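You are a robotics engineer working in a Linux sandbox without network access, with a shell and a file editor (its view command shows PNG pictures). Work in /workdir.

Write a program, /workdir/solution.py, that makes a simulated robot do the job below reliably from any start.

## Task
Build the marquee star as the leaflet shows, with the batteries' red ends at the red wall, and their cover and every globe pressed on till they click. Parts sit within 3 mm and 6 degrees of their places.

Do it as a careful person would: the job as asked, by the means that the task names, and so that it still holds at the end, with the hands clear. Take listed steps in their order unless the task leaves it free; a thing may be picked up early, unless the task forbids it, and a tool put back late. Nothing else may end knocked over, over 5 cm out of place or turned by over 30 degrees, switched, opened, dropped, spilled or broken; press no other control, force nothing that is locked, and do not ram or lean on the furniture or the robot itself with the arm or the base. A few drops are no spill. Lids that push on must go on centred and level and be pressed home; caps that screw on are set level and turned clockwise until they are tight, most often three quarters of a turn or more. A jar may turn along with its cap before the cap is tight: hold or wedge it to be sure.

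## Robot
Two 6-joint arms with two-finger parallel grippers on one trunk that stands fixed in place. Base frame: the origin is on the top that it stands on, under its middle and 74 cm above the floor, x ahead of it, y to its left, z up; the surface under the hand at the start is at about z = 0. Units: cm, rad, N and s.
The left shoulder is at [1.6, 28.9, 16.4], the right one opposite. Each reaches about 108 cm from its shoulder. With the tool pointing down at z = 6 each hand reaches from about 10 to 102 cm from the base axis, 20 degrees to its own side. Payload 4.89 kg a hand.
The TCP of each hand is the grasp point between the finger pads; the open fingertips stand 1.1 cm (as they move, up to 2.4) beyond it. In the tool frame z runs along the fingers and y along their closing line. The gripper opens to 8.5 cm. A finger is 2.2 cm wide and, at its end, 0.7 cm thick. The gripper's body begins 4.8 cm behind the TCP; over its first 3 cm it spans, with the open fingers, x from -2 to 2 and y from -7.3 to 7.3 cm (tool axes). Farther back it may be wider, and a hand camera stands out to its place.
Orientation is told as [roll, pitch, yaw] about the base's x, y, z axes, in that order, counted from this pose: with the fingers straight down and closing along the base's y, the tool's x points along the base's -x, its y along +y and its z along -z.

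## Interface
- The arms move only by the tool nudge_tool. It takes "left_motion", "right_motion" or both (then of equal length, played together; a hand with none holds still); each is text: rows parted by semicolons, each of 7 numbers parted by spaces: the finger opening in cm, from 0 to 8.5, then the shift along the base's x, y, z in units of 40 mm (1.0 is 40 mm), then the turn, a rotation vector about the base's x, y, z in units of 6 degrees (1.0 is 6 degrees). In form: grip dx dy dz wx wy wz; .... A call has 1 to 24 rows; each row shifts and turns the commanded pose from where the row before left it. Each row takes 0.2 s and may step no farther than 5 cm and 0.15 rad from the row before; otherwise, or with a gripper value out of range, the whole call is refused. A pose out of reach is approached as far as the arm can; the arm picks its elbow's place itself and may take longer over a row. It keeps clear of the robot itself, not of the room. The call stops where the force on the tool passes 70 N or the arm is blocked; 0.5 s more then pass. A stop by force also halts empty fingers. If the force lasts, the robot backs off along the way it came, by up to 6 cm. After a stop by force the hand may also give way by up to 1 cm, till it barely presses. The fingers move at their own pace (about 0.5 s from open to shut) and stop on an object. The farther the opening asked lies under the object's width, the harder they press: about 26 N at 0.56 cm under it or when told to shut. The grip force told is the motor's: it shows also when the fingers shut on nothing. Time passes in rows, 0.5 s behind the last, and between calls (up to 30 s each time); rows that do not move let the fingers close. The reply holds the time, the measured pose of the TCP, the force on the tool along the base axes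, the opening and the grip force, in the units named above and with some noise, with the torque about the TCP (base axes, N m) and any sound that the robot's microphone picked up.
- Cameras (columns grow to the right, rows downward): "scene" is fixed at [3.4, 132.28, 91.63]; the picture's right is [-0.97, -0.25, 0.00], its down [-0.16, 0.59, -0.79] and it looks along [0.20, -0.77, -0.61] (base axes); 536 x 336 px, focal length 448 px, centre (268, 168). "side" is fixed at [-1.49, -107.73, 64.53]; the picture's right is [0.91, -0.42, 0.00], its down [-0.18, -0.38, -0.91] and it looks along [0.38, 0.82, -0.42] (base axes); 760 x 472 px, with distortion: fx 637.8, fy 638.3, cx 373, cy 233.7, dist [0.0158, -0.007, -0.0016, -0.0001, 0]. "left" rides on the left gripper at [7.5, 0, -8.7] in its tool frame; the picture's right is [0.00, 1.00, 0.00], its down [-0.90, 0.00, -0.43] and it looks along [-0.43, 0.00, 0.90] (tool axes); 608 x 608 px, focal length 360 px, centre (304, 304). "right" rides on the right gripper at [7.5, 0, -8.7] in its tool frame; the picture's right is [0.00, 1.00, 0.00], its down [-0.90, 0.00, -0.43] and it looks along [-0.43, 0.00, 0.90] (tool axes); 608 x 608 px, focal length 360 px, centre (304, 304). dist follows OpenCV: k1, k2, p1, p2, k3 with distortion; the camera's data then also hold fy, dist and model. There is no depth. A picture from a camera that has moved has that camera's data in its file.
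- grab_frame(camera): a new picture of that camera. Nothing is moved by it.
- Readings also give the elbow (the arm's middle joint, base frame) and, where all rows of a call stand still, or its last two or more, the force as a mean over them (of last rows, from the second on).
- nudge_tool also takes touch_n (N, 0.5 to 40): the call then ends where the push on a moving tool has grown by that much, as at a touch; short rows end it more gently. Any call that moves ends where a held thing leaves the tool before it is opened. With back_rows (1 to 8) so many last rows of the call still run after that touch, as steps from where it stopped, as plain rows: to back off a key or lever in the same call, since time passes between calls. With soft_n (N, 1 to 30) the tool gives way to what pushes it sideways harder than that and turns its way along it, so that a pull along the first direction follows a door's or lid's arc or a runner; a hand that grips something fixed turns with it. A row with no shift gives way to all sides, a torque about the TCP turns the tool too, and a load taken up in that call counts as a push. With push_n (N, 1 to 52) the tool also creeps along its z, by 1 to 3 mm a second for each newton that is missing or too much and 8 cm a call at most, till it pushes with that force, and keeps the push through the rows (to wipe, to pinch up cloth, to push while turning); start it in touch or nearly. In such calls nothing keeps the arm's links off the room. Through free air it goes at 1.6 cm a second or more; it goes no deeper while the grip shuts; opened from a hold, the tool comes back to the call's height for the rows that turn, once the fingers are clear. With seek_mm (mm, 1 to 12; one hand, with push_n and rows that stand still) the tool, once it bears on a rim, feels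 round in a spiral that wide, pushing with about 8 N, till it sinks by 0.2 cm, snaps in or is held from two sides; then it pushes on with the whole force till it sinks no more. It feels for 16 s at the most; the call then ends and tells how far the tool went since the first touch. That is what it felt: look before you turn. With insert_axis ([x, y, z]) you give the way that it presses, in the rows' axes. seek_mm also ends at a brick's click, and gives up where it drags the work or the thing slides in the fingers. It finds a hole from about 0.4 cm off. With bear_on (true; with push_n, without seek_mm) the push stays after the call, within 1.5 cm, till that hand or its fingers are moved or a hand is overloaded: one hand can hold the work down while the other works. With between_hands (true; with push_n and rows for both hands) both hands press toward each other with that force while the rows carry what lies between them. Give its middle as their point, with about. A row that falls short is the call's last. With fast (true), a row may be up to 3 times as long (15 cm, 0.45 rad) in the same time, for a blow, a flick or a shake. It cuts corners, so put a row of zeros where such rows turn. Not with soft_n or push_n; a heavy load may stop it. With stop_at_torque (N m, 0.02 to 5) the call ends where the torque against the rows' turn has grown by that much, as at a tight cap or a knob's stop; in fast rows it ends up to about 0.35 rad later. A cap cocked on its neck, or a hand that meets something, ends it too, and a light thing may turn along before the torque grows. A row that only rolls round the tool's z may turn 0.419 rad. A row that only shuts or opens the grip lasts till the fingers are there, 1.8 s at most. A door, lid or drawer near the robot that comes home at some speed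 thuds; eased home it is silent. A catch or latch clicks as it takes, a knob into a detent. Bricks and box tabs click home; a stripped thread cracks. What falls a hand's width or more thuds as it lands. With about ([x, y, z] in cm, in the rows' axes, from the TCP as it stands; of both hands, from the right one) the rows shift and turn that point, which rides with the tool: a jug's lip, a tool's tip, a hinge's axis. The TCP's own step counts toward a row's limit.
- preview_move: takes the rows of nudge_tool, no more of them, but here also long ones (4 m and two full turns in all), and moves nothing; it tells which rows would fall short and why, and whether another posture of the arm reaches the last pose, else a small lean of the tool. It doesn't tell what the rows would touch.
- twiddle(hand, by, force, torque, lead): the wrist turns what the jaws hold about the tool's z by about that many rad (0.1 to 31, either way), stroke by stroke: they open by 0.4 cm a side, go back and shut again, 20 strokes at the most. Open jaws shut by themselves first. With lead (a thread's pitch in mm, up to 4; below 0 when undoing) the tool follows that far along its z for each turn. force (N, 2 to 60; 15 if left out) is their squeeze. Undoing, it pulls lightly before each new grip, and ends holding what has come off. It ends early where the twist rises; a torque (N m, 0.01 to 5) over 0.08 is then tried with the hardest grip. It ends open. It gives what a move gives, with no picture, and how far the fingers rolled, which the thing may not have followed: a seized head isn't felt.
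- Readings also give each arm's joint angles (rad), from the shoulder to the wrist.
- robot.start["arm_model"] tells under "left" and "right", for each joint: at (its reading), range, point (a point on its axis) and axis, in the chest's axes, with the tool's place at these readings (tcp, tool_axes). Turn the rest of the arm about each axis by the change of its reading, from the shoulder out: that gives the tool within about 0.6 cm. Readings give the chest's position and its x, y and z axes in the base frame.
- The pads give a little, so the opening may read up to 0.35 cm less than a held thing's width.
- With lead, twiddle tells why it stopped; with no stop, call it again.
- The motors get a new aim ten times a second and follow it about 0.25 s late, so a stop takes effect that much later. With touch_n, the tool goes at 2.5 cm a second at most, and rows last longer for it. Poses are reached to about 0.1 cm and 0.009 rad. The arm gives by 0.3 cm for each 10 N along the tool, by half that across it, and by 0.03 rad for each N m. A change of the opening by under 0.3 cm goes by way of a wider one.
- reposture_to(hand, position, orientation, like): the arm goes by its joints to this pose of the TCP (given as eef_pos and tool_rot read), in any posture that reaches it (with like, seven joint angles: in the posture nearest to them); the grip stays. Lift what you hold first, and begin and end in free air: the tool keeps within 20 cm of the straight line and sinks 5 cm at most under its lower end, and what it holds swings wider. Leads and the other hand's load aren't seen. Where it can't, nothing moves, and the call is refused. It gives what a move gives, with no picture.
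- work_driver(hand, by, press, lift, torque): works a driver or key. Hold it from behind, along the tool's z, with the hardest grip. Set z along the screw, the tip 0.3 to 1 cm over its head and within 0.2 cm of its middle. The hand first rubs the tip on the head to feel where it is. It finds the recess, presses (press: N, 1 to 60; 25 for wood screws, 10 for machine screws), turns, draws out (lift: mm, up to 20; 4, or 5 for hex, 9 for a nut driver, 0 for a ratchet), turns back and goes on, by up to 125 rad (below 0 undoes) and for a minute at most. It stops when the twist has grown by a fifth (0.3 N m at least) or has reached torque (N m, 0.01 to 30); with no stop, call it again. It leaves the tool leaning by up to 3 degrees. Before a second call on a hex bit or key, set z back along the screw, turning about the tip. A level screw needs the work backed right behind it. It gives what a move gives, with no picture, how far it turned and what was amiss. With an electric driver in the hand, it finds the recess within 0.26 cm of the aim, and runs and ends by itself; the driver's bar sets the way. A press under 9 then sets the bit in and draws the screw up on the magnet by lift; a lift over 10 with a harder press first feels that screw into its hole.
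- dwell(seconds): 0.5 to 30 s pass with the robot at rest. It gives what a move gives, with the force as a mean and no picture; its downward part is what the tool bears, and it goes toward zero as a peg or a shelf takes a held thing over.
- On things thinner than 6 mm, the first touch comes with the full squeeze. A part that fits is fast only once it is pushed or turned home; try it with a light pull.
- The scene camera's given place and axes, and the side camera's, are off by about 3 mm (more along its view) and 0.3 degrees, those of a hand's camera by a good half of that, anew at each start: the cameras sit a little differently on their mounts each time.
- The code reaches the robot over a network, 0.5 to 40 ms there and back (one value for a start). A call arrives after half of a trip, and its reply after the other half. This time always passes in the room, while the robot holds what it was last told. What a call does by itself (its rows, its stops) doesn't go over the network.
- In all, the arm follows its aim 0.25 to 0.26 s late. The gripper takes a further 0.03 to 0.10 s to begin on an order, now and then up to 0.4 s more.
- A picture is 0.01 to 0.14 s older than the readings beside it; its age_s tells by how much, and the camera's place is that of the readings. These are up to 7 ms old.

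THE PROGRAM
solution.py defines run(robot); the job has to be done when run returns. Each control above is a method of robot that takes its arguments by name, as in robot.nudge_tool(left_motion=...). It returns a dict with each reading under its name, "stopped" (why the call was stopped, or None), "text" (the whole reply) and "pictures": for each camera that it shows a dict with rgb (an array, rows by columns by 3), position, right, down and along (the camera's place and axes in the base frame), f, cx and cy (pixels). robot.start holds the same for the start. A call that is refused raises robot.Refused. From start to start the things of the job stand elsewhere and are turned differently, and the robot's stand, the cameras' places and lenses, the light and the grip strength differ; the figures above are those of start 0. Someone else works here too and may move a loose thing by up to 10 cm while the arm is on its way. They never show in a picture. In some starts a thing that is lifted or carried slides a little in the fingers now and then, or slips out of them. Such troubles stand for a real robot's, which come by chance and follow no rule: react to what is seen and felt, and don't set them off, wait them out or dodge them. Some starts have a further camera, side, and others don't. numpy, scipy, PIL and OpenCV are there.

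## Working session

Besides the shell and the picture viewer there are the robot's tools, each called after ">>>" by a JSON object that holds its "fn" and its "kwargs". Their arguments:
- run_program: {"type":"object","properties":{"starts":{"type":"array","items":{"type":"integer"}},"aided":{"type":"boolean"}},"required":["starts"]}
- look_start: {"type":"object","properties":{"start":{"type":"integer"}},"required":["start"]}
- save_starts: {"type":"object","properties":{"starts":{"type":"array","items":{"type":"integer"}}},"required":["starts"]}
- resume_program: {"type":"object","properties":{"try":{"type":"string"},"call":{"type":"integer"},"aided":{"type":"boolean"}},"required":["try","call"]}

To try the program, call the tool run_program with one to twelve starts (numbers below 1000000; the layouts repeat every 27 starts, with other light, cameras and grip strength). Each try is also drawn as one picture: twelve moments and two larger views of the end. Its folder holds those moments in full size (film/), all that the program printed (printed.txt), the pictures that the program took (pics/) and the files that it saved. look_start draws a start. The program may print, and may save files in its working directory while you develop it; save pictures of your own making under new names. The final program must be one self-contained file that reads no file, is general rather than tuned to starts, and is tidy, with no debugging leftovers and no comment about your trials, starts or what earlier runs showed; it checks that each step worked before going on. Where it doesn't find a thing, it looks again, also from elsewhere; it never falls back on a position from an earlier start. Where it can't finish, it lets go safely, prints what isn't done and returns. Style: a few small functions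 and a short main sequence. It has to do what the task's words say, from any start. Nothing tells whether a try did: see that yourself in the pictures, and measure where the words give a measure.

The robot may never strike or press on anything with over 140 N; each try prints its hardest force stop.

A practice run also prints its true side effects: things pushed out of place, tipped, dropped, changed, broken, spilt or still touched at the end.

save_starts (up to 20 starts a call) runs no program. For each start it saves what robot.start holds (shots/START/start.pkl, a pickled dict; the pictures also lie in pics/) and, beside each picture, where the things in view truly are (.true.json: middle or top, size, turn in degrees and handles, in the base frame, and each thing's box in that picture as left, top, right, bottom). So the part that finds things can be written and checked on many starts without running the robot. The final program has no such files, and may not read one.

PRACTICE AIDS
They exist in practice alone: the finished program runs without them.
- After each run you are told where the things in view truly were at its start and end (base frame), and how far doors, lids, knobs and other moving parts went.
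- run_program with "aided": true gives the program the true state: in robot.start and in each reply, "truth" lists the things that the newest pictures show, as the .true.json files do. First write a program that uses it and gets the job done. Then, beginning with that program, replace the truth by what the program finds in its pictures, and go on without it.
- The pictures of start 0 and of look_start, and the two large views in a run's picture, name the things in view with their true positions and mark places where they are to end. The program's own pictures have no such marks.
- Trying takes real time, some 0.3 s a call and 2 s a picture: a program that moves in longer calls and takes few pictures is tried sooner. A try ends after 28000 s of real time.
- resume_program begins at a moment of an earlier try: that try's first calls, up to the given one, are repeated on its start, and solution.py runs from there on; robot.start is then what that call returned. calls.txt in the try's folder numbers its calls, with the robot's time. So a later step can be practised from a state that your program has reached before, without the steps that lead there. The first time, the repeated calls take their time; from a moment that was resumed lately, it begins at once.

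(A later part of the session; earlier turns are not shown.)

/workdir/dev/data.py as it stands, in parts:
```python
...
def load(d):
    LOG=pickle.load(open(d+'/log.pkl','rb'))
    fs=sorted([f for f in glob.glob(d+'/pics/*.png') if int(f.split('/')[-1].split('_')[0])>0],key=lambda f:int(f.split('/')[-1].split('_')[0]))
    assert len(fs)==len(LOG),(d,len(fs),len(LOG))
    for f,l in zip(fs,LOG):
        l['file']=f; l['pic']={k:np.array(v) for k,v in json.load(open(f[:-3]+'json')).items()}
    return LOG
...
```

>>> {"fn": "run_program", "kwargs": {"starts": [224,225,226,1234,5077,20481,77777,310558,424246,600013,808080,999001]}}

```text
start 224: the program ran to its end; ended at 848 s after 569 calls; force stops 0; side effects: none; picture: runs/036_start224/film.png
truly, at the start (base frame, cm): marquee star middle [32.4, 21.3, 2.4], turned -94.0 degrees; star face middle [30.8, 60.5, 0.9], turned -59.0 degrees; green battery middle [8.0, 13.9, 0.7], turned 109.0 degrees; battery cover middle [12.1, -21.1, 0.5], turned -3.0 degrees; pink globe middle [27.8, -2.1, 2.2], turned -90.0 degrees; white globe middle [27.8, -6.9, 2.2], turned -90.0 degrees; pink globe middle [27.8, -16.5, 2.2], turned -90.0 degrees; white globe middle [27.8, -11.7, 2.2], turned -90.0 degrees; pink globe middle [40.2, -3.2, 1.6], turned 18.0 degrees; white globe middle [32.1, -32.1, 1.6], turned -79.0 degrees; pink globe middle [33.3, -6.9, 2.2], turned -90.0 degrees; white globe middle [33.3, -16.5, 2.2], turned -90.0 degrees; pink globe middle [47.0, -15.9, 1.6], turned -33.0 degrees; white globe middle [47.9, -8.6, 1.6], turned 156.0 degrees; star leaflet middle [60.8, 22.7, 13.3], turned -91.0 degrees
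truly, at the end (base frame, cm): marquee star middle [32.2, 21.3, 2.4], turned -94.0 degrees; star face middle [32.1, 21.3, 4.5], turned -94.0 degrees; battery cover middle [30.7, 21.4, 3.0], turned 86.0 degrees; pink globe middle [41.0, 20.7, 5.6], turned -79.0 degrees; white globe middle [29.4, 26.4, 5.6], turned -79.0 degrees; pink globe middle [22.0, 15.9, 5.6], turned -64.0 degrees; white globe middle [25.5, 21.8, 5.6], turned -79.0 degrees; pink globe middle [34.5, 30.9, 5.6], turned 41.0 degrees; white globe middle [35.1, 24.2, 5.6], turned -9.0 degrees; pink globe middle [22.8, 28.0, 5.6], turned -49.0 degrees; white globe middle [34.7, 18.1, 5.6], turned -49.0 degrees; pink globe middle [33.2, 11.4, 5.6], turned 9.0 degrees; white globe middle [28.7, 16.6, 5.6], turned -177.0 degrees
The star is built.

start 225: the program ran to its end; ended at 821 s after 553 calls; force stops 0; side effects: none; picture: runs/036_start225/film.png
truly, at the start (base frame, cm): marquee star middle [31.0, 19.3, 2.4], turned -81.0 degrees; star face middle [32.9, 56.5, 0.9], turned 16.0 degrees; green battery middle [44.6, -14.4, 0.7], turned -136.0 degrees; green battery middle [10.4, 19.7, 0.7], turned -124.0 degrees; battery cover middle [13.3, -13.7, 0.5], turned 21.0 degrees; pink globe middle [26.5, -1.7, 2.2], turned -91.0 degrees; white globe middle [26.4, -6.5, 2.2], turned -91.0 degrees; pink globe middle [26.3, -16.1, 2.2], turned -91.0 degrees; white globe middle [26.3, -11.3, 2.2], turned -91.0 degrees; pink globe middle [37.8, -1.2, 1.6], turned -49.0 degrees; white globe middle [25.2, -27.6, 1.6], turned 131.0 degrees; pink globe middle [44.3, -5.8, 1.6], turned -12.0 degrees; white globe middle [31.8, -16.2, 2.2], turned -91.0 degrees; pink globe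 middle [45.7, -23.5, 1.6], turned 178.0 degrees; white globe middle [31.8, -11.4, 2.2], turned -91.0 degrees; star leaflet middle [61.0, 6.3, 13.3], turned -85.0 degrees
truly, at the end (base frame, cm): marquee star middle [31.0, 19.1, 2.4], turned -81.0 degrees; star face middle [29.8, 20.3, 4.5], turned -9.0 degrees; green battery middle [30.9, 19.1, 1.7], turned -81.0 degrees; pink globe middle [39.7, 20.5, 5.6], turned -81.0 degrees; white globe middle [27.2, 23.5, 5.6], turned -79.0 degrees; pink globe middle [22.3, 11.6, 5.6], turned -67.0 degrees; white globe middle [24.4, 18.1, 5.6], turned -79.0 degrees; pink globe middle [20.4, 23.6, 5.6], turned -9.0 degrees; white globe middle [33.2, 22.6, 5.6], turned -141.0 degrees; pink globe middle [31.1, 29.1, 5.6], turned 11.0 degrees; white globe middle [34.2, 16.6, 5.6], turned -68.0 degrees; pink globe middle [34.2, 9.7, 5.6], turned -128.0 degrees; white globe middle [28.7, 13.8, 5.6], turned -82.0 degrees
The star is built.

start 226: the program ran to its end; ended at 1276 s after 1009 calls; force stops 0; side effects: none; picture: runs/036_start226/film.png
truly, at the start (base frame, cm): marquee star middle [31.3, -5.1, 2.4], turned -94.0 degrees; star face middle [35.2, 29.4, 0.9], turned 15.0 degrees; green battery middle [15.3, -49.1, 0.7], turned -122.0 degrees; green battery middle [4.0, -27.0, 0.7], turned -16.0 degrees; battery cover middle [21.9, -39.5, 0.5], turned -180.0 degrees; pink globe middle [29.7, -23.8, 1.2], turned -148.0 degrees; white globe middle [32.9, -31.9, 2.2], turned -90.0 degrees; pink globe middle [32.8, -41.5, 2.2], turned -90.0 degrees; white globe middle [28.2, -41.4, 1.6], turned -126.0 degrees; pink globe middle [45.5, -26.8, 1.6], turned 157.0 degrees; white globe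 middle [34.4, -51.5, 1.2], turned -42.0 degrees; pink globe middle [38.4, -31.9, 2.2], turned -90.0 degrees; white globe middle [54.1, -45.1, 1.6], turned -14.0 degrees; pink globe middle [26.4, -47.2, 1.6], turned 164.0 degrees; white globe middle [42.7, -39.3, 1.6], turned 135.0 degrees; star leaflet middle [63.8, -16.7, 13.3], turned -106.0 degrees
truly, at the end (base frame, cm): marquee star middle [31.1, -5.0, 2.4], turned -93.0 degrees; star face middle [31.0, -5.0, 4.5], turned -93.0 degrees; green battery middle [31.0, -5.0, 1.7], turned -94.0 degrees; green battery middle [28.3, -4.8, 1.7], turned -93.0 degrees; battery cover middle [29.6, -4.9, 3.0], turned -94.0 degrees; pink globe middle [32.2, -14.9, 5.6], turned 82.0 degrees; white globe middle [28.3, 0.1, 5.6], turned -48.0 degrees; pink globe middle [21.0, -10.5, 5.6], turned -33.0 degrees; white globe middle [27.7, -9.8, 5.6], turned -69.0 degrees; pink globe middle [39.9, -5.5, 5.6], turned -176.0 degrees; white globe middle [33.6, -8.2, 5.6], turned -10.0 degrees; pink globe middle [33.4, 4.7, 5.6], turned -49.0 degrees; white globe middle [24.4, -4.6, 5.6], turned 43.0 degrees; pink globe middle [21.7, 1.6, 5.6], turned -71.0 degrees; white globe middle [34.0, -2.1, 5.6], turned -168.0 degrees; globe holder middle [35.7, -36.7, 0.6], turned -90.0 degrees
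Fitting a battery: the fingers missed the battery.
The star is built.

start 1234: the program ran to its end; ended at 1076 s after 679 calls; force stops 0; side effects: none; picture: runs/036_start1234/film.png
truly, at the start (base frame, cm): marquee star middle [22.1, 11.5, 2.4], turned 0.0 degrees; star face middle [44.3, 48.4, 0.9], turned -171.0 degrees; green battery middle [39.9, 9.7, 0.7], turned 105.0 degrees; green battery middle [30.3, -38.0, 0.7], turned 90.0 degrees; battery cover middle [16.8, -28.5, 0.5], turned 109.0 degrees; pink globe middle [40.7, 0.2, 1.6], turned 11.0 degrees; white globe middle [32.9, -16.9, 2.2], turned -90.0 degrees; pink globe middle [32.9, -26.5, 2.2], turned -90.0 degrees; white globe middle [14.5, -17.2, 1.6], turned 32.0 degrees; pink globe middle [45.1, -6.7, 1.6], turned -77.0 degrees; white globe middle [26.8, -26.7, 1.6], turned 57.0 degrees; pink globe middle [43.6, -21.2, 1.6], turned 3.0 degrees; white globe middle [38.4, -26.5, 2.2], turned -90.0 degrees; pink globe middle [50.5, -31.2, 1.6], turned -2.0 degrees; white globe middle [38.4, -21.7, 2.2], turned -90.0 degrees; star leaflet middle [61.2, -2.1, 13.3], turned -99.0 degrees
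truly, at the end (base frame, cm): marquee star middle [21.7, 11.2, 2.4], turned -1.0 degrees; star face middle [20.5, 10.1, 4.5], turned 72.0 degrees; green battery middle [21.7, 8.4, 1.7], turned 0.0 degrees; green battery middle [21.7, 11.1, 1.7], turned 0.0 degrees; battery cover middle [21.7, 9.7, 3.0], turned -1.0 degrees; pink globe middle [21.8, 20.0, 5.6], turned 42.0 degrees; white globe middle [21.7, 4.5, 5.6], turned -46.0 degrees; pink globe middle [27.7, 1.3, 5.6], turned -45.0 degrees; white globe middle [16.8, 8.2, 5.6], turned 45.0 degrees; pink globe middle [15.6, 1.4, 5.6], turned -47.0 degrees; white globe middle [18.7, 14.0, 5.6], turned 116.0 degrees; pink globe middle [12.0, 13.0, 5.6], turned 61.0 degrees; white globe middle [24.8, 13.9, 5.6], turned -31.0 degrees; pink globe middle [31.6, 12.8, 5.6], turned 49.0 degrees; white globe middle [26.7, 8.1, 5.6], turned -74.0 degrees
Fitting a cover: the cover left the fingers.
The star is built.

start 5077: the program ran to its end; ended at 802 s after 539 calls; force stops 0; side effects: none; picture: runs/036_start5077/film.png
truly, at the start (base frame, cm): marquee star middle [38.1, 13.2, 2.4], turned -90.0 degrees; star face middle [30.3, 51.6, 0.9], turned 117.0 degrees; green battery middle [17.5, 10.8, 0.7], turned -73.0 degrees; green battery middle [19.2, 1.5, 0.7], turned -168.0 degrees; battery cover middle [10.8, -8.5, 0.5], turned -98.0 degrees; pink globe middle [31.4, -10.7, 2.2], turned -85.0 degrees; white globe middle [31.8, -15.5, 2.2], turned -85.0 degrees; pink globe middle [32.6, -25.0, 2.2], turned -85.0 degrees; white globe middle [32.2, -20.3, 2.2], turned -85.0 degrees; pink globe middle [46.5, -6.1, 1.6], turned 33.0 degrees; white globe middle [33.6, -32.8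, 1.6], turned 137.0 degrees; pink globe middle [46.8, -11.2, 1.6], turned 52.0 degrees; white globe middle [55.9, -17.9, 1.6], turned 31.0 degrees; pink globe middle [51.4, -32.7, 1.6], turned 97.0 degrees; white globe middle [48.1, -18.0, 1.6], turned -158.0 degrees; star leaflet middle [64.7, 10.6, 13.3], turned -89.0 degrees
truly, at the end (base frame, cm): marquee star middle [37.8, 13.1, 2.4], turned -90.0 degrees; star face middle [35.2, 13.8, 4.5], turned 54.0 degrees; pink globe middle [46.6, 13.1, 5.6], turned -70.0 degrees; white globe middle [31.1, 13.1, 5.6], turned -98.0 degrees; pink globe middle [28.0, 7.0, 5.6], turned -56.0 degrees; white globe middle [34.7, 8.1, 5.6], turned -99.0 degrees; pink globe middle [39.4, 22.9, 5.6], turned 32.0 degrees; white globe middle [40.5, 16.2, 5.6], turned -162.0 degrees; pink globe middle [27.9, 19.1, 5.6], turned 99.0 degrees; white globe middle [40.5, 10.0, 5.6], turned 60.0 degrees; pink globe middle [39.5, 3.3, 5.6], turned 144.0 degrees; white globe middle [34.7, 18.0, 5.6], turned -111.0 degrees
The star is built.

start 20481: the program ran to its end; ended at 1175 s after 548 calls; force stops 0; side effects: none; picture: runs/036_start20481/film.png
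truly, at the start (base frame, cm): marquee star middle [28.8, 20.4, 2.4], turned -91.0 degrees; star face middle [26.9, 53.6, 0.9], turned 176.0 degrees; green battery middle [10.4, 6.9, 0.7], turned 65.0 degrees; green battery middle [18.3, -30.6, 0.7], turned 24.0 degrees; battery cover middle [14.1, -19.8, 0.5], turned -70.0 degrees; pink globe middle [27.8, -2.1, 2.2], turned -90.0 degrees; white globe middle [24.0, -6.6, 1.2], turned -83.0 degrees; pink globe middle [27.8, -16.5, 2.2], turned -90.0 degrees; white globe middle [24.4, -11.9, 1.6], turned -100.0 degrees; pink globe middle [44.2, -3.1, 1.6], turned 88.0 degrees; white globe middle [30.6, -24.4, 1.6], turned -2.0 degrees; pink globe middle [50.8, -6.6, 1.6], turned 153.0 degrees; white globe middle [42.3, -8.6, 1.6], turned -11.0 degrees; pink globe middle [41.6, -24.6, 1.6], turned 111.0 degrees; white globe middle [33.3, -11.7, 2.2], turned -90.0 degrees; star leaflet middle [58.8, 29.6, 13.3], turned -80.0 degrees
truly, at the end (base frame, cm): marquee star middle [28.5, 20.6, 2.4], turned -91.0 degrees; star face middle [26.9, 53.6, 0.9], turned 176.0 degrees; green battery middle [25.6, 20.6, 1.7], turned -91.0 degrees; green battery middle [28.4, 20.6, 1.7], turned -91.0 degrees; battery cover middle [28.9, 14.7, 2.0], turned -59.0 degrees; pink globe middle [27.8, -2.1, 2.2], turned -90.0 degrees; white globe middle [24.0, -6.6, 1.2], turned -83.0 degrees; pink globe middle [27.8, -16.5, 2.2], turned -90.0 degrees; white globe middle [24.4, -11.9, 1.6], turned -100.0 degrees; pink globe middle [44.2, -3.1, 1.6], turned 88.0 degrees; white globe middle [30.6, -24.4, 1.6], turned -2.0 degrees; pink globe middle [50.8, -6.6, 1.6], turned 153.0 degrees; white globe middle [42.3, -8.6, 1.6], turned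 -11.0 degrees; pink globe middle [41.6, -24.6, 1.6], turned 111.0 degrees; white globe middle [33.3, -11.7, 2.2], turned -90.0 degrees
Fitting a cover: the cover left the fingers.
Fitting a cover: there is no way to grip a cover.
Fitting a cover: there is no way to grip a cover.
Fitting a cover: there is no way to grip a cover.
Fitting a cover: there is no way to grip a cover.
Fitting a cover: there is no way to grip a cover.
Fitting a cover: there is no way to grip a cover.
Fitting a cover: there is no way to grip a cover.
Not fitted: cover, face, white globe, white globe, white globe, white globe, white globe, pink globe, pink globe, pink globe, pink globe, pink globe.

start 77777: the program ran to its end; ended at 857 s after 582 calls; force stops 0; side effects: none; picture: runs/036_start77777/film.png
truly, at the start (base frame, cm): marquee star middle [35.1, 8.0, 2.4], turned -90.0 degrees; star face middle [32.0, 40.1, 0.9], turned 5.0 degrees; green battery middle [11.0, 4.5, 0.7], turned -66.0 degrees; green battery middle [26.5, -36.4, 0.7], turned -157.0 degrees; battery cover middle [15.0, -29.7, 0.5], turned -81.0 degrees; pink globe middle [32.8, -12.1, 2.2], turned -90.0 degrees; white globe middle [32.8, -16.9, 2.2], turned -90.0 degrees; pink globe middle [32.8, -26.5, 2.2], turned -90.0 degrees; white globe middle [32.8, -21.7, 2.2], turned -90.0 degrees; pink globe middle [38.3, -12.1, 2.2], turned -90.0 degrees; white globe middle [34.9, -39.0, 1.6], turned -15.0 degrees; pink globe middle [46.6, -16.6, 1.6], turned -64.0 degrees; white globe middle [49.9, -31.0, 1.6], turned 135.0 degrees; pink globe middle [58.8, -27.3, 1.6], turned -41.0 degrees; white globe middle [54.1, -21.1, 1.6], turned -37.0 degrees; star leaflet middle [64.5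, 4.9, 13.3], turned -99.0 degrees
truly, at the end (base frame, cm): marquee star middle [34.8, 7.9, 2.4], turned -90.0 degrees; star face middle [33.8, 9.3, 4.5], turned -18.0 degrees; green battery middle [34.7, 7.9, 1.7], turned -91.0 degrees; battery cover middle [33.3, 7.9, 3.0], turned -90.0 degrees; pink globe middle [43.6, 7.9, 5.6], turned -75.0 degrees; white globe middle [31.7, 12.9, 5.6], turned -90.0 degrees; pink globe middle [25.0, 1.9, 5.6], turned -45.0 degrees; white globe middle [28.1, 8.0, 5.6], turned -90.0 degrees; pink globe middle [25.0, 14.0, 5.6], turned -60.0 degrees; white globe middle [37.6, 11.0, 5.6], turned 58.0 degrees; pink globe middle [36.5, 17.7, 5.6], turned -30.0 degrees; white globe middle [37.5, 4.9, 5.6], turned 180.0 degrees; pink globe middle [36.5, -1.9, 5.6], turned 3.0 degrees; white globe middle [31.7, 3.0, 5.6], turned 87.0 degrees
The star is built.

start 310558: the program ran to its end; ended at 1762 s after 1103 calls; force stops 0; side effects: none; picture: runs/036_start310558/film.png
truly, at the start (base frame, cm): marquee star middle [37.1, 6.4, 2.4], turned -91.0 degrees; star face middle [33.1, 39.5, 0.9], turned 90.0 degrees; green battery middle [7.7, -11.2, 0.7], turned -6.0 degrees; green battery middle [15.6, -32.2, 0.7], turned -21.0 degrees; battery cover middle [23.8, -27.8, 0.5], turned -76.0 degrees; pink globe middle [32.1, -14.7, 2.2], turned -90.0 degrees; white globe middle [32.0, -19.5, 2.2], turned -90.0 degrees; pink globe middle [32.0, -29.1, 2.2], turned -90.0 degrees; white globe middle [32.0, -24.3, 2.2], turned -90.0 degrees; pink globe middle [37.6, -14.7, 2.2], turned -90.0 degrees; white globe middle [29.3, -40.2, 1.6], turned -23.0 degrees; pink globe middle [53.9, -11.7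, 1.6], turned 166.0 degrees; white globe middle [52.5, -20.8, 1.6], turned 78.0 degrees; pink globe middle [50.2, -41.1, 1.6], turned 169.0 degrees; white globe middle [58.4, -21.7, 1.6], turned -14.0 degrees; star leaflet middle [68.7, 8.4, 13.3], turned -90.0 degrees
truly, at the end (base frame, cm): marquee star middle [37.0, 6.4, 2.4], turned -91.0 degrees; star face middle [34.4, 7.3, 4.5], turned 53.0 degrees; green battery middle [34.2, 6.5, 1.7], turned -90.0 degrees; battery cover middle [35.6, 6.5, 3.0], turned -91.0 degrees; pink globe middle [45.9, 6.3, 5.6], turned -75.0 degrees; white globe middle [34.0, 11.4, 5.6], turned -91.0 degrees; pink globe middle [27.2, 0.5, 5.6], turned -46.0 degrees; white globe middle [39.8, 9.5, 5.6], turned -90.0 degrees; pink globe middle [38.9, 16.2, 5.6], turned -60.0 degrees; white globe middle [39.7, 3.3, 5.6], turned 56.0 degrees; pink globe middle [27.3, 12.6, 5.6], turned -149.0 degrees; white globe middle [30.4, 6.5, 5.6], turned 109.0 degrees; pink globe middle [58.7, -40.2, 1.3], turned 97.0 degrees; white globe middle [33.9, 1.5, 5.6], turned 16.0 degrees; globe holder middle [34.8, -24.3, 0.6], turned -90.0 degrees
Fitting a pink globe: the fingers missed the pink globe.
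Fitting a pink globe: the right hand was stopped on its way.
Fitting a pink globe: the right hand was stopped on its way.
Fitting a pink globe: the right hand was stopped on its way.
Fitting a pink globe: the right hand was stopped on its way.
Fitting a pink globe: the right hand was stopped on its way.
Fitting a pink globe: the right hand was stopped on its way.
Fitting a pink globe: the right hand was stopped on its way.
Not fitted: pink globe.

start 424246: the program ran to its end; ended at 991 s after 640 calls; force stops 0; side effects: none; picture: runs/036_start424246/film.png
truly, at the start (base frame, cm): marquee star middle [35.1, 13.0, 2.4], turned -90.0 degrees; star face middle [35.4, 46.0, 0.9], turned -90.0 degrees; green battery middle [9.1, 1.7, 0.7], turned -2.0 degrees; green battery middle [15.7, 5.9, 0.7], turned 18.0 degrees; battery cover middle [17.1, -23.9, 0.5], turned -5.0 degrees; pink globe middle [17.2, -6.0, 1.6], turned 114.0 degrees; white globe middle [32.8, -11.9, 2.2], turned -90.0 degrees; pink globe middle [32.8, -21.5, 2.2], turned -90.0 degrees; white globe middle [32.8, -16.7, 2.2], turned -90.0 degrees; pink globe middle [38.3, -7.1, 2.2], turned -90.0 degrees; white globe middle [19.0, -14.8, 1.6], turned 157.0 degrees; pink globe middle [51.7, -7.3, 1.6], turned 22.0 degrees; white globe middle [46.8, -23.4, 1.6], turned 12.0 degrees; pink globe middle [30.9, -38.5, 1.6], turned 49.0 degrees; white globe middle [48.9, -13.6, 1.6], turned -111.0 degrees; star leaflet middle [67.4, 3.2, 13.3], turned -86.0 degrees
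truly, at the end (base frame, cm): marquee star middle [34.9, 13.1, 2.4], turned -90.0 degrees; star face middle [33.8, 11.7, 4.5], turned -162.0 degrees; green battery middle [32.1, 13.1, 1.7], turned -90.0 degrees; green battery middle [34.8, 13.1, 1.7], turned -91.0 degrees; battery cover middle [33.4, 13.1, 3.0], turned 90.0 degrees; pink globe middle [36.6, 22.9, 5.6], turned 133.0 degrees; white globe middle [31.8, 18.0, 5.6], turned -75.0 degrees; pink globe middle [25.1, 19.1, 5.6], turned -45.0 degrees; white globe middle [31.8, 8.1, 5.6], turned -90.0 degrees; pink globe middle [43.7, 13.1, 5.6], turned -75.0 degrees; white globe middle [28.2, 13.1, 5.6], turned 172.0 degrees; pink globe middle [36.6, 3.3, 5.6], turned 36.0 degrees; white globe middle [37.6, 16.1, 5.6], turned 56.0 degrees; pink globe middle [25.1, 7.0, 5.6], turned 138.0 degrees; white globe middle [37.6, 10.0, 5.6], turned -87.0 degrees
Fitting a face: the fingers missed the face.
The star is built.

start 600013: the program ran to its end; ended at 865 s after 578 calls; force stops 0; side effects: none; picture: runs/036_start600013/film.png
truly, at the start (base frame, cm): marquee star middle [22.1, 11.5, 2.4], turned 0.0 degrees; star face middle [44.3, 48.4, 0.9], turned -171.0 degrees; green battery middle [39.9, 9.7, 0.7], turned 105.0 degrees; green battery middle [30.3, -38.0, 0.7], turned 90.0 degrees; battery cover middle [16.8, -28.5, 0.5], turned 109.0 degrees; pink globe middle [40.7, 0.2, 1.6], turned 11.0 degrees; white globe middle [32.8, -16.9, 2.2], turned -90.0 degrees; pink globe middle [32.8, -26.5, 2.2], turned -90.0 degrees; white globe middle [14.5, -17.2, 1.6], turned 32.0 degrees; pink globe middle [45.1, -6.7, 1.6], turned -77.0 degrees; white globe middle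 [26.8, -26.7, 1.6], turned 57.0 degrees; pink globe middle [43.6, -21.2, 1.6], turned 3.0 degrees; white globe middle [38.3, -26.5, 2.2], turned -90.0 degrees; pink globe middle [50.5, -31.2, 1.6], turned -2.0 degrees; white globe middle [38.3, -21.7, 2.2], turned -90.0 degrees; star leaflet middle [61.2, -2.1, 13.3], turned -99.0 degrees
truly, at the end (base frame, cm): marquee star middle [22.1, 11.2, 2.4], turned 0.0 degrees; star face middle [20.7, 10.1, 4.5], turned 72.0 degrees; green battery middle [22.1, 8.4, 1.7], turned 0.0 degrees; green battery middle [22.1, 11.1, 1.7], turned 0.0 degrees; pink globe middle [22.1, 20.0, 5.6], turned 41.0 degrees; white globe middle [22.1, 4.5, 5.6], turned -45.0 degrees; pink globe middle [28.1, 1.4, 5.6], turned -45.0 degrees; white globe middle [17.1, 8.1, 5.6], turned 46.0 degrees; pink globe middle [12.3, 12.9, 5.6], turned -31.0 degrees; white globe middle [25.1, 13.9, 5.6], turned 117.0 degrees; pink globe middle [16.0, 1.4, 5.6], turned 48.0 degrees; white globe middle [19.0, 13.9, 5.6], turned -75.0 degrees; pink globe middle [31.9, 12.9, 5.6], turned 42.0 degrees; white globe middle [27.0, 8.1, 5.6], turned -45.0 degrees
The star is built.

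start 808080: the program ran to its end; ended at 1060 s after 754 calls; force stops 0; side effects: none; picture: runs/036_start808080/film.png
truly, at the start (base frame, cm): marquee star middle [35.6, 22.2, 2.4], turned -88.0 degrees; star face middle [44.3, 57.4, 0.9], turned 0.0 degrees; green battery middle [16.7, 12.5, 0.7], turned 24.0 degrees; green battery middle [56.0, 5.0, 0.7], turned -92.0 degrees; battery cover middle [12.6, -10.4, 0.5], turned -48.0 degrees; pink globe middle [31.5, 3.2, 1.6], turned 84.0 degrees; white globe middle [24.7, -13.4, 1.2], turned 58.0 degrees; pink globe middle [32.8, -16.5, 2.2], turned -90.0 degrees; white globe middle [32.8, -11.7, 2.2], turned -90.0 degrees; pink globe middle [47.8, 1.2, 1.6], turned 115.0 degrees; white globe middle [20.6, -25.5, 1.6], turned 143.0 degrees; pink globe middle [44.9, -11.7, 1.6], turned 97.0 degrees; white globe middle [50.5, -17.0, 1.6], turned 14.0 degrees; pink globe middle [28.5, -29.5, 1.6], turned 180.0 degrees; white globe middle [38.3, -11.7, 2.2], turned -90.0 degrees; star leaflet middle [68.9, 15.9, 13.3], turned -89.0 degrees
truly, at the end (base frame, cm): marquee star middle [35.3, 22.0, 2.4], turned -88.0 degrees; star face middle [34.1, 23.2, 4.5], turned -16.0 degrees; green battery middle [32.4, 21.9, 1.7], turned -88.0 degrees; green battery middle [35.1, 22.0, 1.7], turned -88.0 degrees; battery cover middle [33.8, 21.9, 3.0], turned -88.0 degrees; pink globe middle [36.7, 31.8, 5.6], turned 104.0 degrees; white globe middle [38.1, 19.0, 5.6], turned 52.0 degrees; pink globe middle [25.6, 15.6, 5.6], turned -43.0 degrees; white globe middle [28.6, 21.8, 5.6], turned -73.0 degrees; pink globe middle [44.1, 22.2, 5.6], turned 131.0 degrees; white globe middle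 [32.3, 16.9, 5.6], turned -169.0 degrees; pink globe middle [25.3, 27.7, 5.6], turned 142.0 degrees; white globe middle [37.9, 25.1, 5.6], turned 46.0 degrees; pink globe middle [37.3, 12.2, 5.6], turned -133.0 degrees; white globe middle [32.0, 26.8, 5.6], turned -58.0 degrees
Fitting a battery: the fingers missed the battery.
The star is built.

start 999001: the program ran to its end; ended at 809 s after 543 calls; force stops 0; side effects: none; picture: runs/036_start999001/film.png
truly, at the start (base frame, cm): marquee star middle [38.1, 13.2, 2.4], turned -90.0 degrees; star face middle [30.3, 51.6, 0.9], turned 117.0 degrees; green battery middle [17.5, 10.8, 0.7], turned -73.0 degrees; green battery middle [19.2, 1.5, 0.7], turned -168.0 degrees; battery cover middle [10.8, -8.5, 0.5], turned -98.0 degrees; pink globe middle [31.4, -10.7, 2.2], turned -85.0 degrees; white globe middle [31.8, -15.5, 2.2], turned -85.0 degrees; pink globe middle [32.6, -25.0, 2.2], turned -85.0 degrees; white globe middle [32.2, -20.3, 2.2], turned -85.0 degrees; pink globe middle [46.5, -6.1, 1.6], turned 33.0 degrees; white globe middle [33.6, -32.8, 1.6], turned 137.0 degrees; pink globe middle [46.8, -11.2, 1.6], turned 52.0 degrees; white globe middle [55.9, -17.9, 1.6], turned 31.0 degrees; pink globe middle [51.4, -32.7, 1.6], turned 97.0 degrees; white globe middle [48.1, -18.0, 1.6], turned -158.0 degrees; star leaflet middle [64.7, 10.6, 13.3], turned -89.0 degrees
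truly, at the end (base frame, cm): marquee star middle [37.9, 13.1, 2.4], turned -90.0 degrees; star face middle [35.3, 13.9, 4.5], turned 54.0 degrees; pink globe middle [46.8, 13.1, 5.6], turned -70.0 degrees; white globe middle [31.3, 13.0, 5.6], turned -100.0 degrees; pink globe middle [28.2, 6.9, 5.6], turned -29.0 degrees; white globe middle [34.9, 8.1, 5.6], turned -97.0 degrees; pink globe middle [28.1, 19.1, 5.6], turned 64.0 degrees; white globe middle [40.6, 16.1, 5.6], turned -161.0 degrees; pink globe middle [39.6, 22.9, 5.6], turned 55.0 degrees; white globe middle [40.7, 10.0, 5.6], turned 60.0 degrees; pink globe middle [39.7, 3.3, 5.6], turned 146.0 degrees; white globe middle [34.8, 18.0, 5.6], turned -127.0 degrees
The star is built.
```

```bash
cd /workdir; d=runs/036_start310558; tail -150 $d/calls.txt | awk '{printf "%s %s %s; ", $1,$2,substr($4,1,4)}' | cut -c1-2600; echo; ls $d/film; python - <<'E'
import glob,json,os
d='/workdir/runs/036_start310558'
grabs=[int(l.split()[0]) for l in open(d+'/calls.txt') if 'grab_frame' in l]
pics=sorted([f for f in glob.glob(d+'/pics/*.png') if not os.path.basename(f).startswith('000_') and ('left' in os.path.basename(f) or 'right' in os.path.basename(f))], key=lambda f:int(os.path.basename(f).split('_')[0]))
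for g,p in list(zip(grabs,pics))[-62:-30]:
    j=json.load(open(p[:-4]+'.json')); print(g,os.path.basename(p)[:-4],[round(v) for v in j['position']],end=' | ')
E
```

```text
954 1411.7 nudg; 955 1413.4 nudg; 956 1413.5 prev; 957 1416.8 nudg; 958 1416.8 grab; 959 1417.1 prev; 960 1420.4 nudg; 961 1420.5 grab; 962 1420.8 prev; 963 1426.1 nudg; 964 1426.1 grab; 965 1426.4 prev; 966 1430.2 nudg; 967 1430.2 grab; 968 1430.5 prev; 969 1434.2 nudg; 970 1434.2 grab; 971 1434.5 prev; 972 1437.9 nudg; 973 1437.9 grab; 974 1438.1 prev; 975 1442.7 nudg; 976 1442.7 grab; 977 1443.0 prev; 978 1448.3 nudg; 979 1451.3 nudg; 980 1451.3 grab; 981 1454.0 prev; 982 1459.4 nudg; 983 1461.1 nudg; 984 1461.2 grab; 985 1461.4 prev; 986 1466.2 nudg; 987 1466.2 grab; 988 1466.5 prev; 989 1471.0 nudg; 990 1471.1 grab; 991 1501.1 prev; 992 1506.8 nudg; 993 1510.0 nudg; 994 1514.6 nudg; 995 1514.6 prev; 996 1520.7 nudg; 997 1524.4 nudg; 998 1524.4 grab; 999 1524.7 prev; 1000 1528.0 nudg; 1001 1528.1 grab; 1002 1528.4 prev; 1003 1532.3 nudg; 1004 1532.3 grab; 1005 1532.6 prev; 1006 1536.0 nudg; 1007 1536.0 grab; 1008 1541.6 nudg; 1009 1543.3 nudg; 1010 1543.3 prev; 1011 1546.7 nudg; 1012 1546.7 grab; 1013 1547.0 prev; 1014 1550.3 nudg; 1015 1550.3 grab; 1016 1550.7 prev; 1017 1554.4 nudg; 1018 1554.5 grab; 1019 1554.7 prev; 1020 1558.5 nudg; 1021 1558.5 grab; 1022 1558.8 prev; 1023 1562.6 nudg; 1024 1562.6 grab; 1025 1562.9 prev; 1026 1566.2 nudg; 1027 1566.2 grab; 1028 1566.5 prev; 1029 1571.1 nudg; 1030 1571.1 grab; 1031 1571.4 prev; 1032 1576.7 nudg; 1033 1579.7 nudg; 1034 1579.7 grab; 1035 1583.3 prev; 1036 1588.9 nudg; 1037 1590.6 nudg; 1038 1590.6 grab; 1039 1591.0 prev; 1040 1595.7 nudg; 1041 1595.7 grab; 1042 1596.0 prev; 1043 1600.6 nudg; 1044 1600.6 grab; 1045 1626.1 prev; 1046 1631.8 nudg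; 1047 1635.0 nudg; 1048 1639.5 nudg; 1049 1639.6 prev; 1050 1644.9 nudg; 1051 1648.9 nudg; 1052 1648.9 grab; 1053 1649.2 prev; 1054 1652.5 nudg; 1055 1652.5 grab; 1056 1652.8 prev; 1057 1656.8 nudg; 1058 1656.8 grab; 1059 1657.1 prev; 1060 1660.4 nudg; 1061 1660.5 grab; 1062 1666.0 nudg; 1063 1667.8 nudg; 1064 1667.8 prev; 1065 1671.1 nudg; 1066 1671.2 grab; 1067 1671.4 prev; 1068 1674.8 nudg; 1069 1674.8 grab; 1070 1675.1 prev; 1071 1678.8 nudg; 1072 1678.8 grab; 1073 1679.1 prev; 1074 1682.9 nudg; 1075 1682.9 grab; 1076 1683.2 prev; 1077 1686.9 nudg; 1078 1687.0 grab; 1079 1687.3 prev; 1080 1690.6 nudg; 1081 1690.6 grab; 1082 1690.9 prev; 1083 1696.2 nudg; 1084 1697.6 nudg; 1085 1697.6 grab; 1086 1697.9 prev; 1087 1703.2 nudg; 1088 1706.2 nudg; 1089 1706.2 grab; 1090 1709.5 prev; 1091 1714.9 nudg; 1092 1716.6 nudg; 1093 1716.7 grab; 1094 1717.0 prev; 1095 1721.7 nudg; 1096 1721.8 grab; 1097 1722.1 prev; 1098 1726.6 nudg; 1099 1726.6 grab; 1100 1749.1 prev; 

00_0s.png
01_48s.png
02_127s.png
03_183s.png
04_296s.png
05_414s.png
06_630s.png
07_862s.png
08_1063s.png
09_1251s.png
10_1547s.png
11_1762s.png
877 931_right [30, 1, 23] | 880 934_right [42, 3, 25] | 888 943_left [45, 20, 41] | 891 946_left [35, 21, 42] | 894 949_left [49, 43, 41] | 897 952_left [44, 53, 43] | 902 957_right [48, -44, 41] | 905 960_right [40, -48, 43] | 908 963_right [34, -24, 43] | 911 966_right [23, -7, 43] | 914 969_right [35, 7, 42] | 917 972_right [45, -18, 41] | 921 976_right [65, -32, 41] | 925 981_right [63, -46, 41] | 929 985_right [31, 12, 29] | 932 988_right [30, 1, 23] | 935 991_right [42, 3, 26] | 944 1001_left [37, 31, 41] | 947 1004_left [28, 30, 42] | 950 1007_left [39, 54, 41] | 953 1010_left [34, 61, 43] | 958 1015_right [42, -32, 41] | 961 1018_right [33, -39, 43] | 964 1021_right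 [24, -16, 43] | 967 1024_right [14, 1, 43] | 970 1027_right [27, 17, 42] | 973 1030_right [37, -6, 41] | 976 1033_right [66, -31, 40] | 980 1037_right [64, -46, 41] | 984 1041_right [31, 13, 29] | 987 1045_right [30, 1, 22] | 990 1048_right [42, 3, 26] | 
```

View /workdir/runs/036_start310558/film.png

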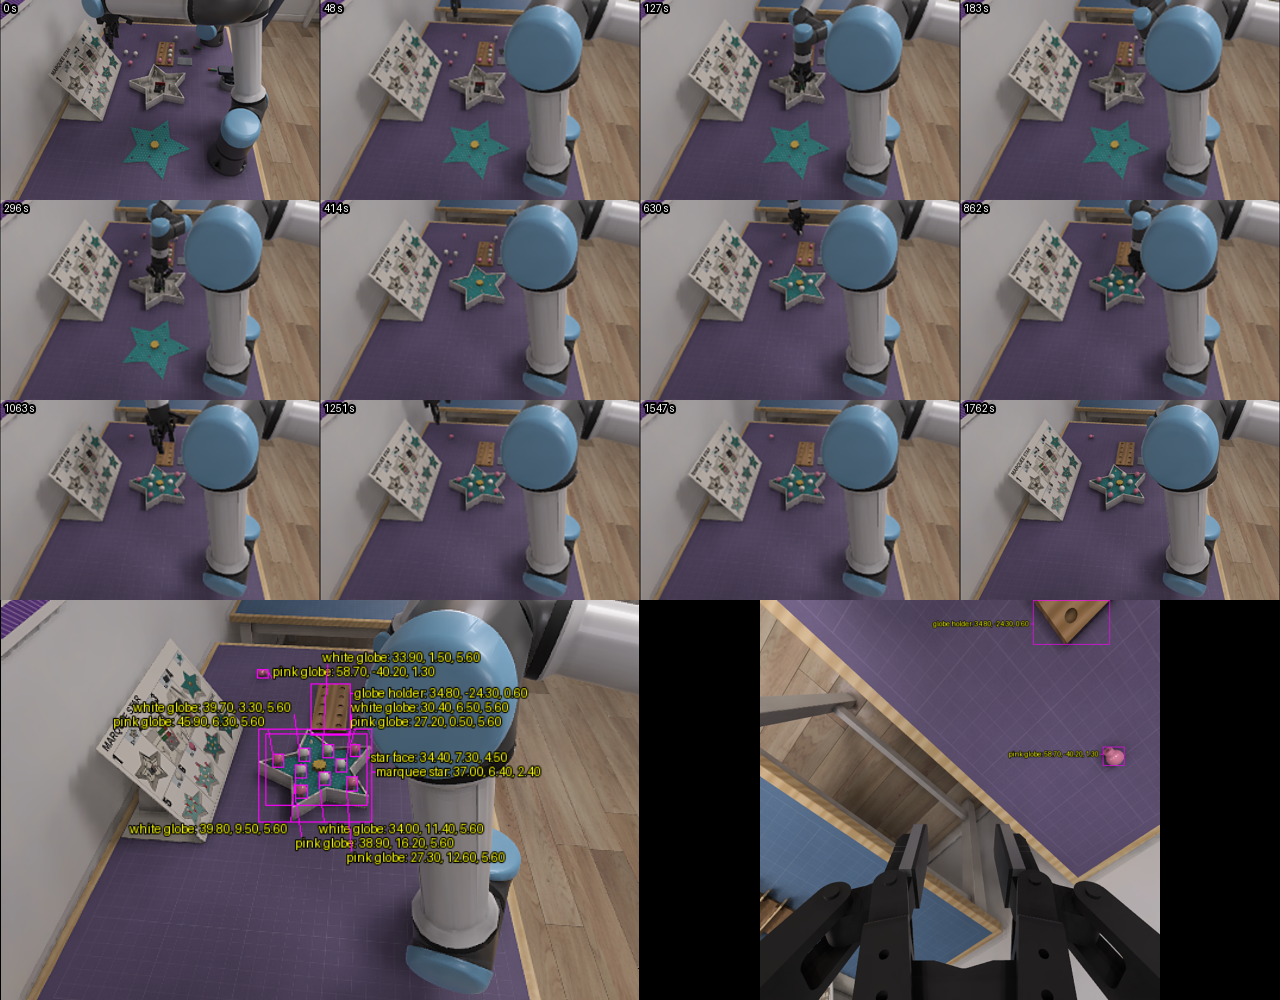

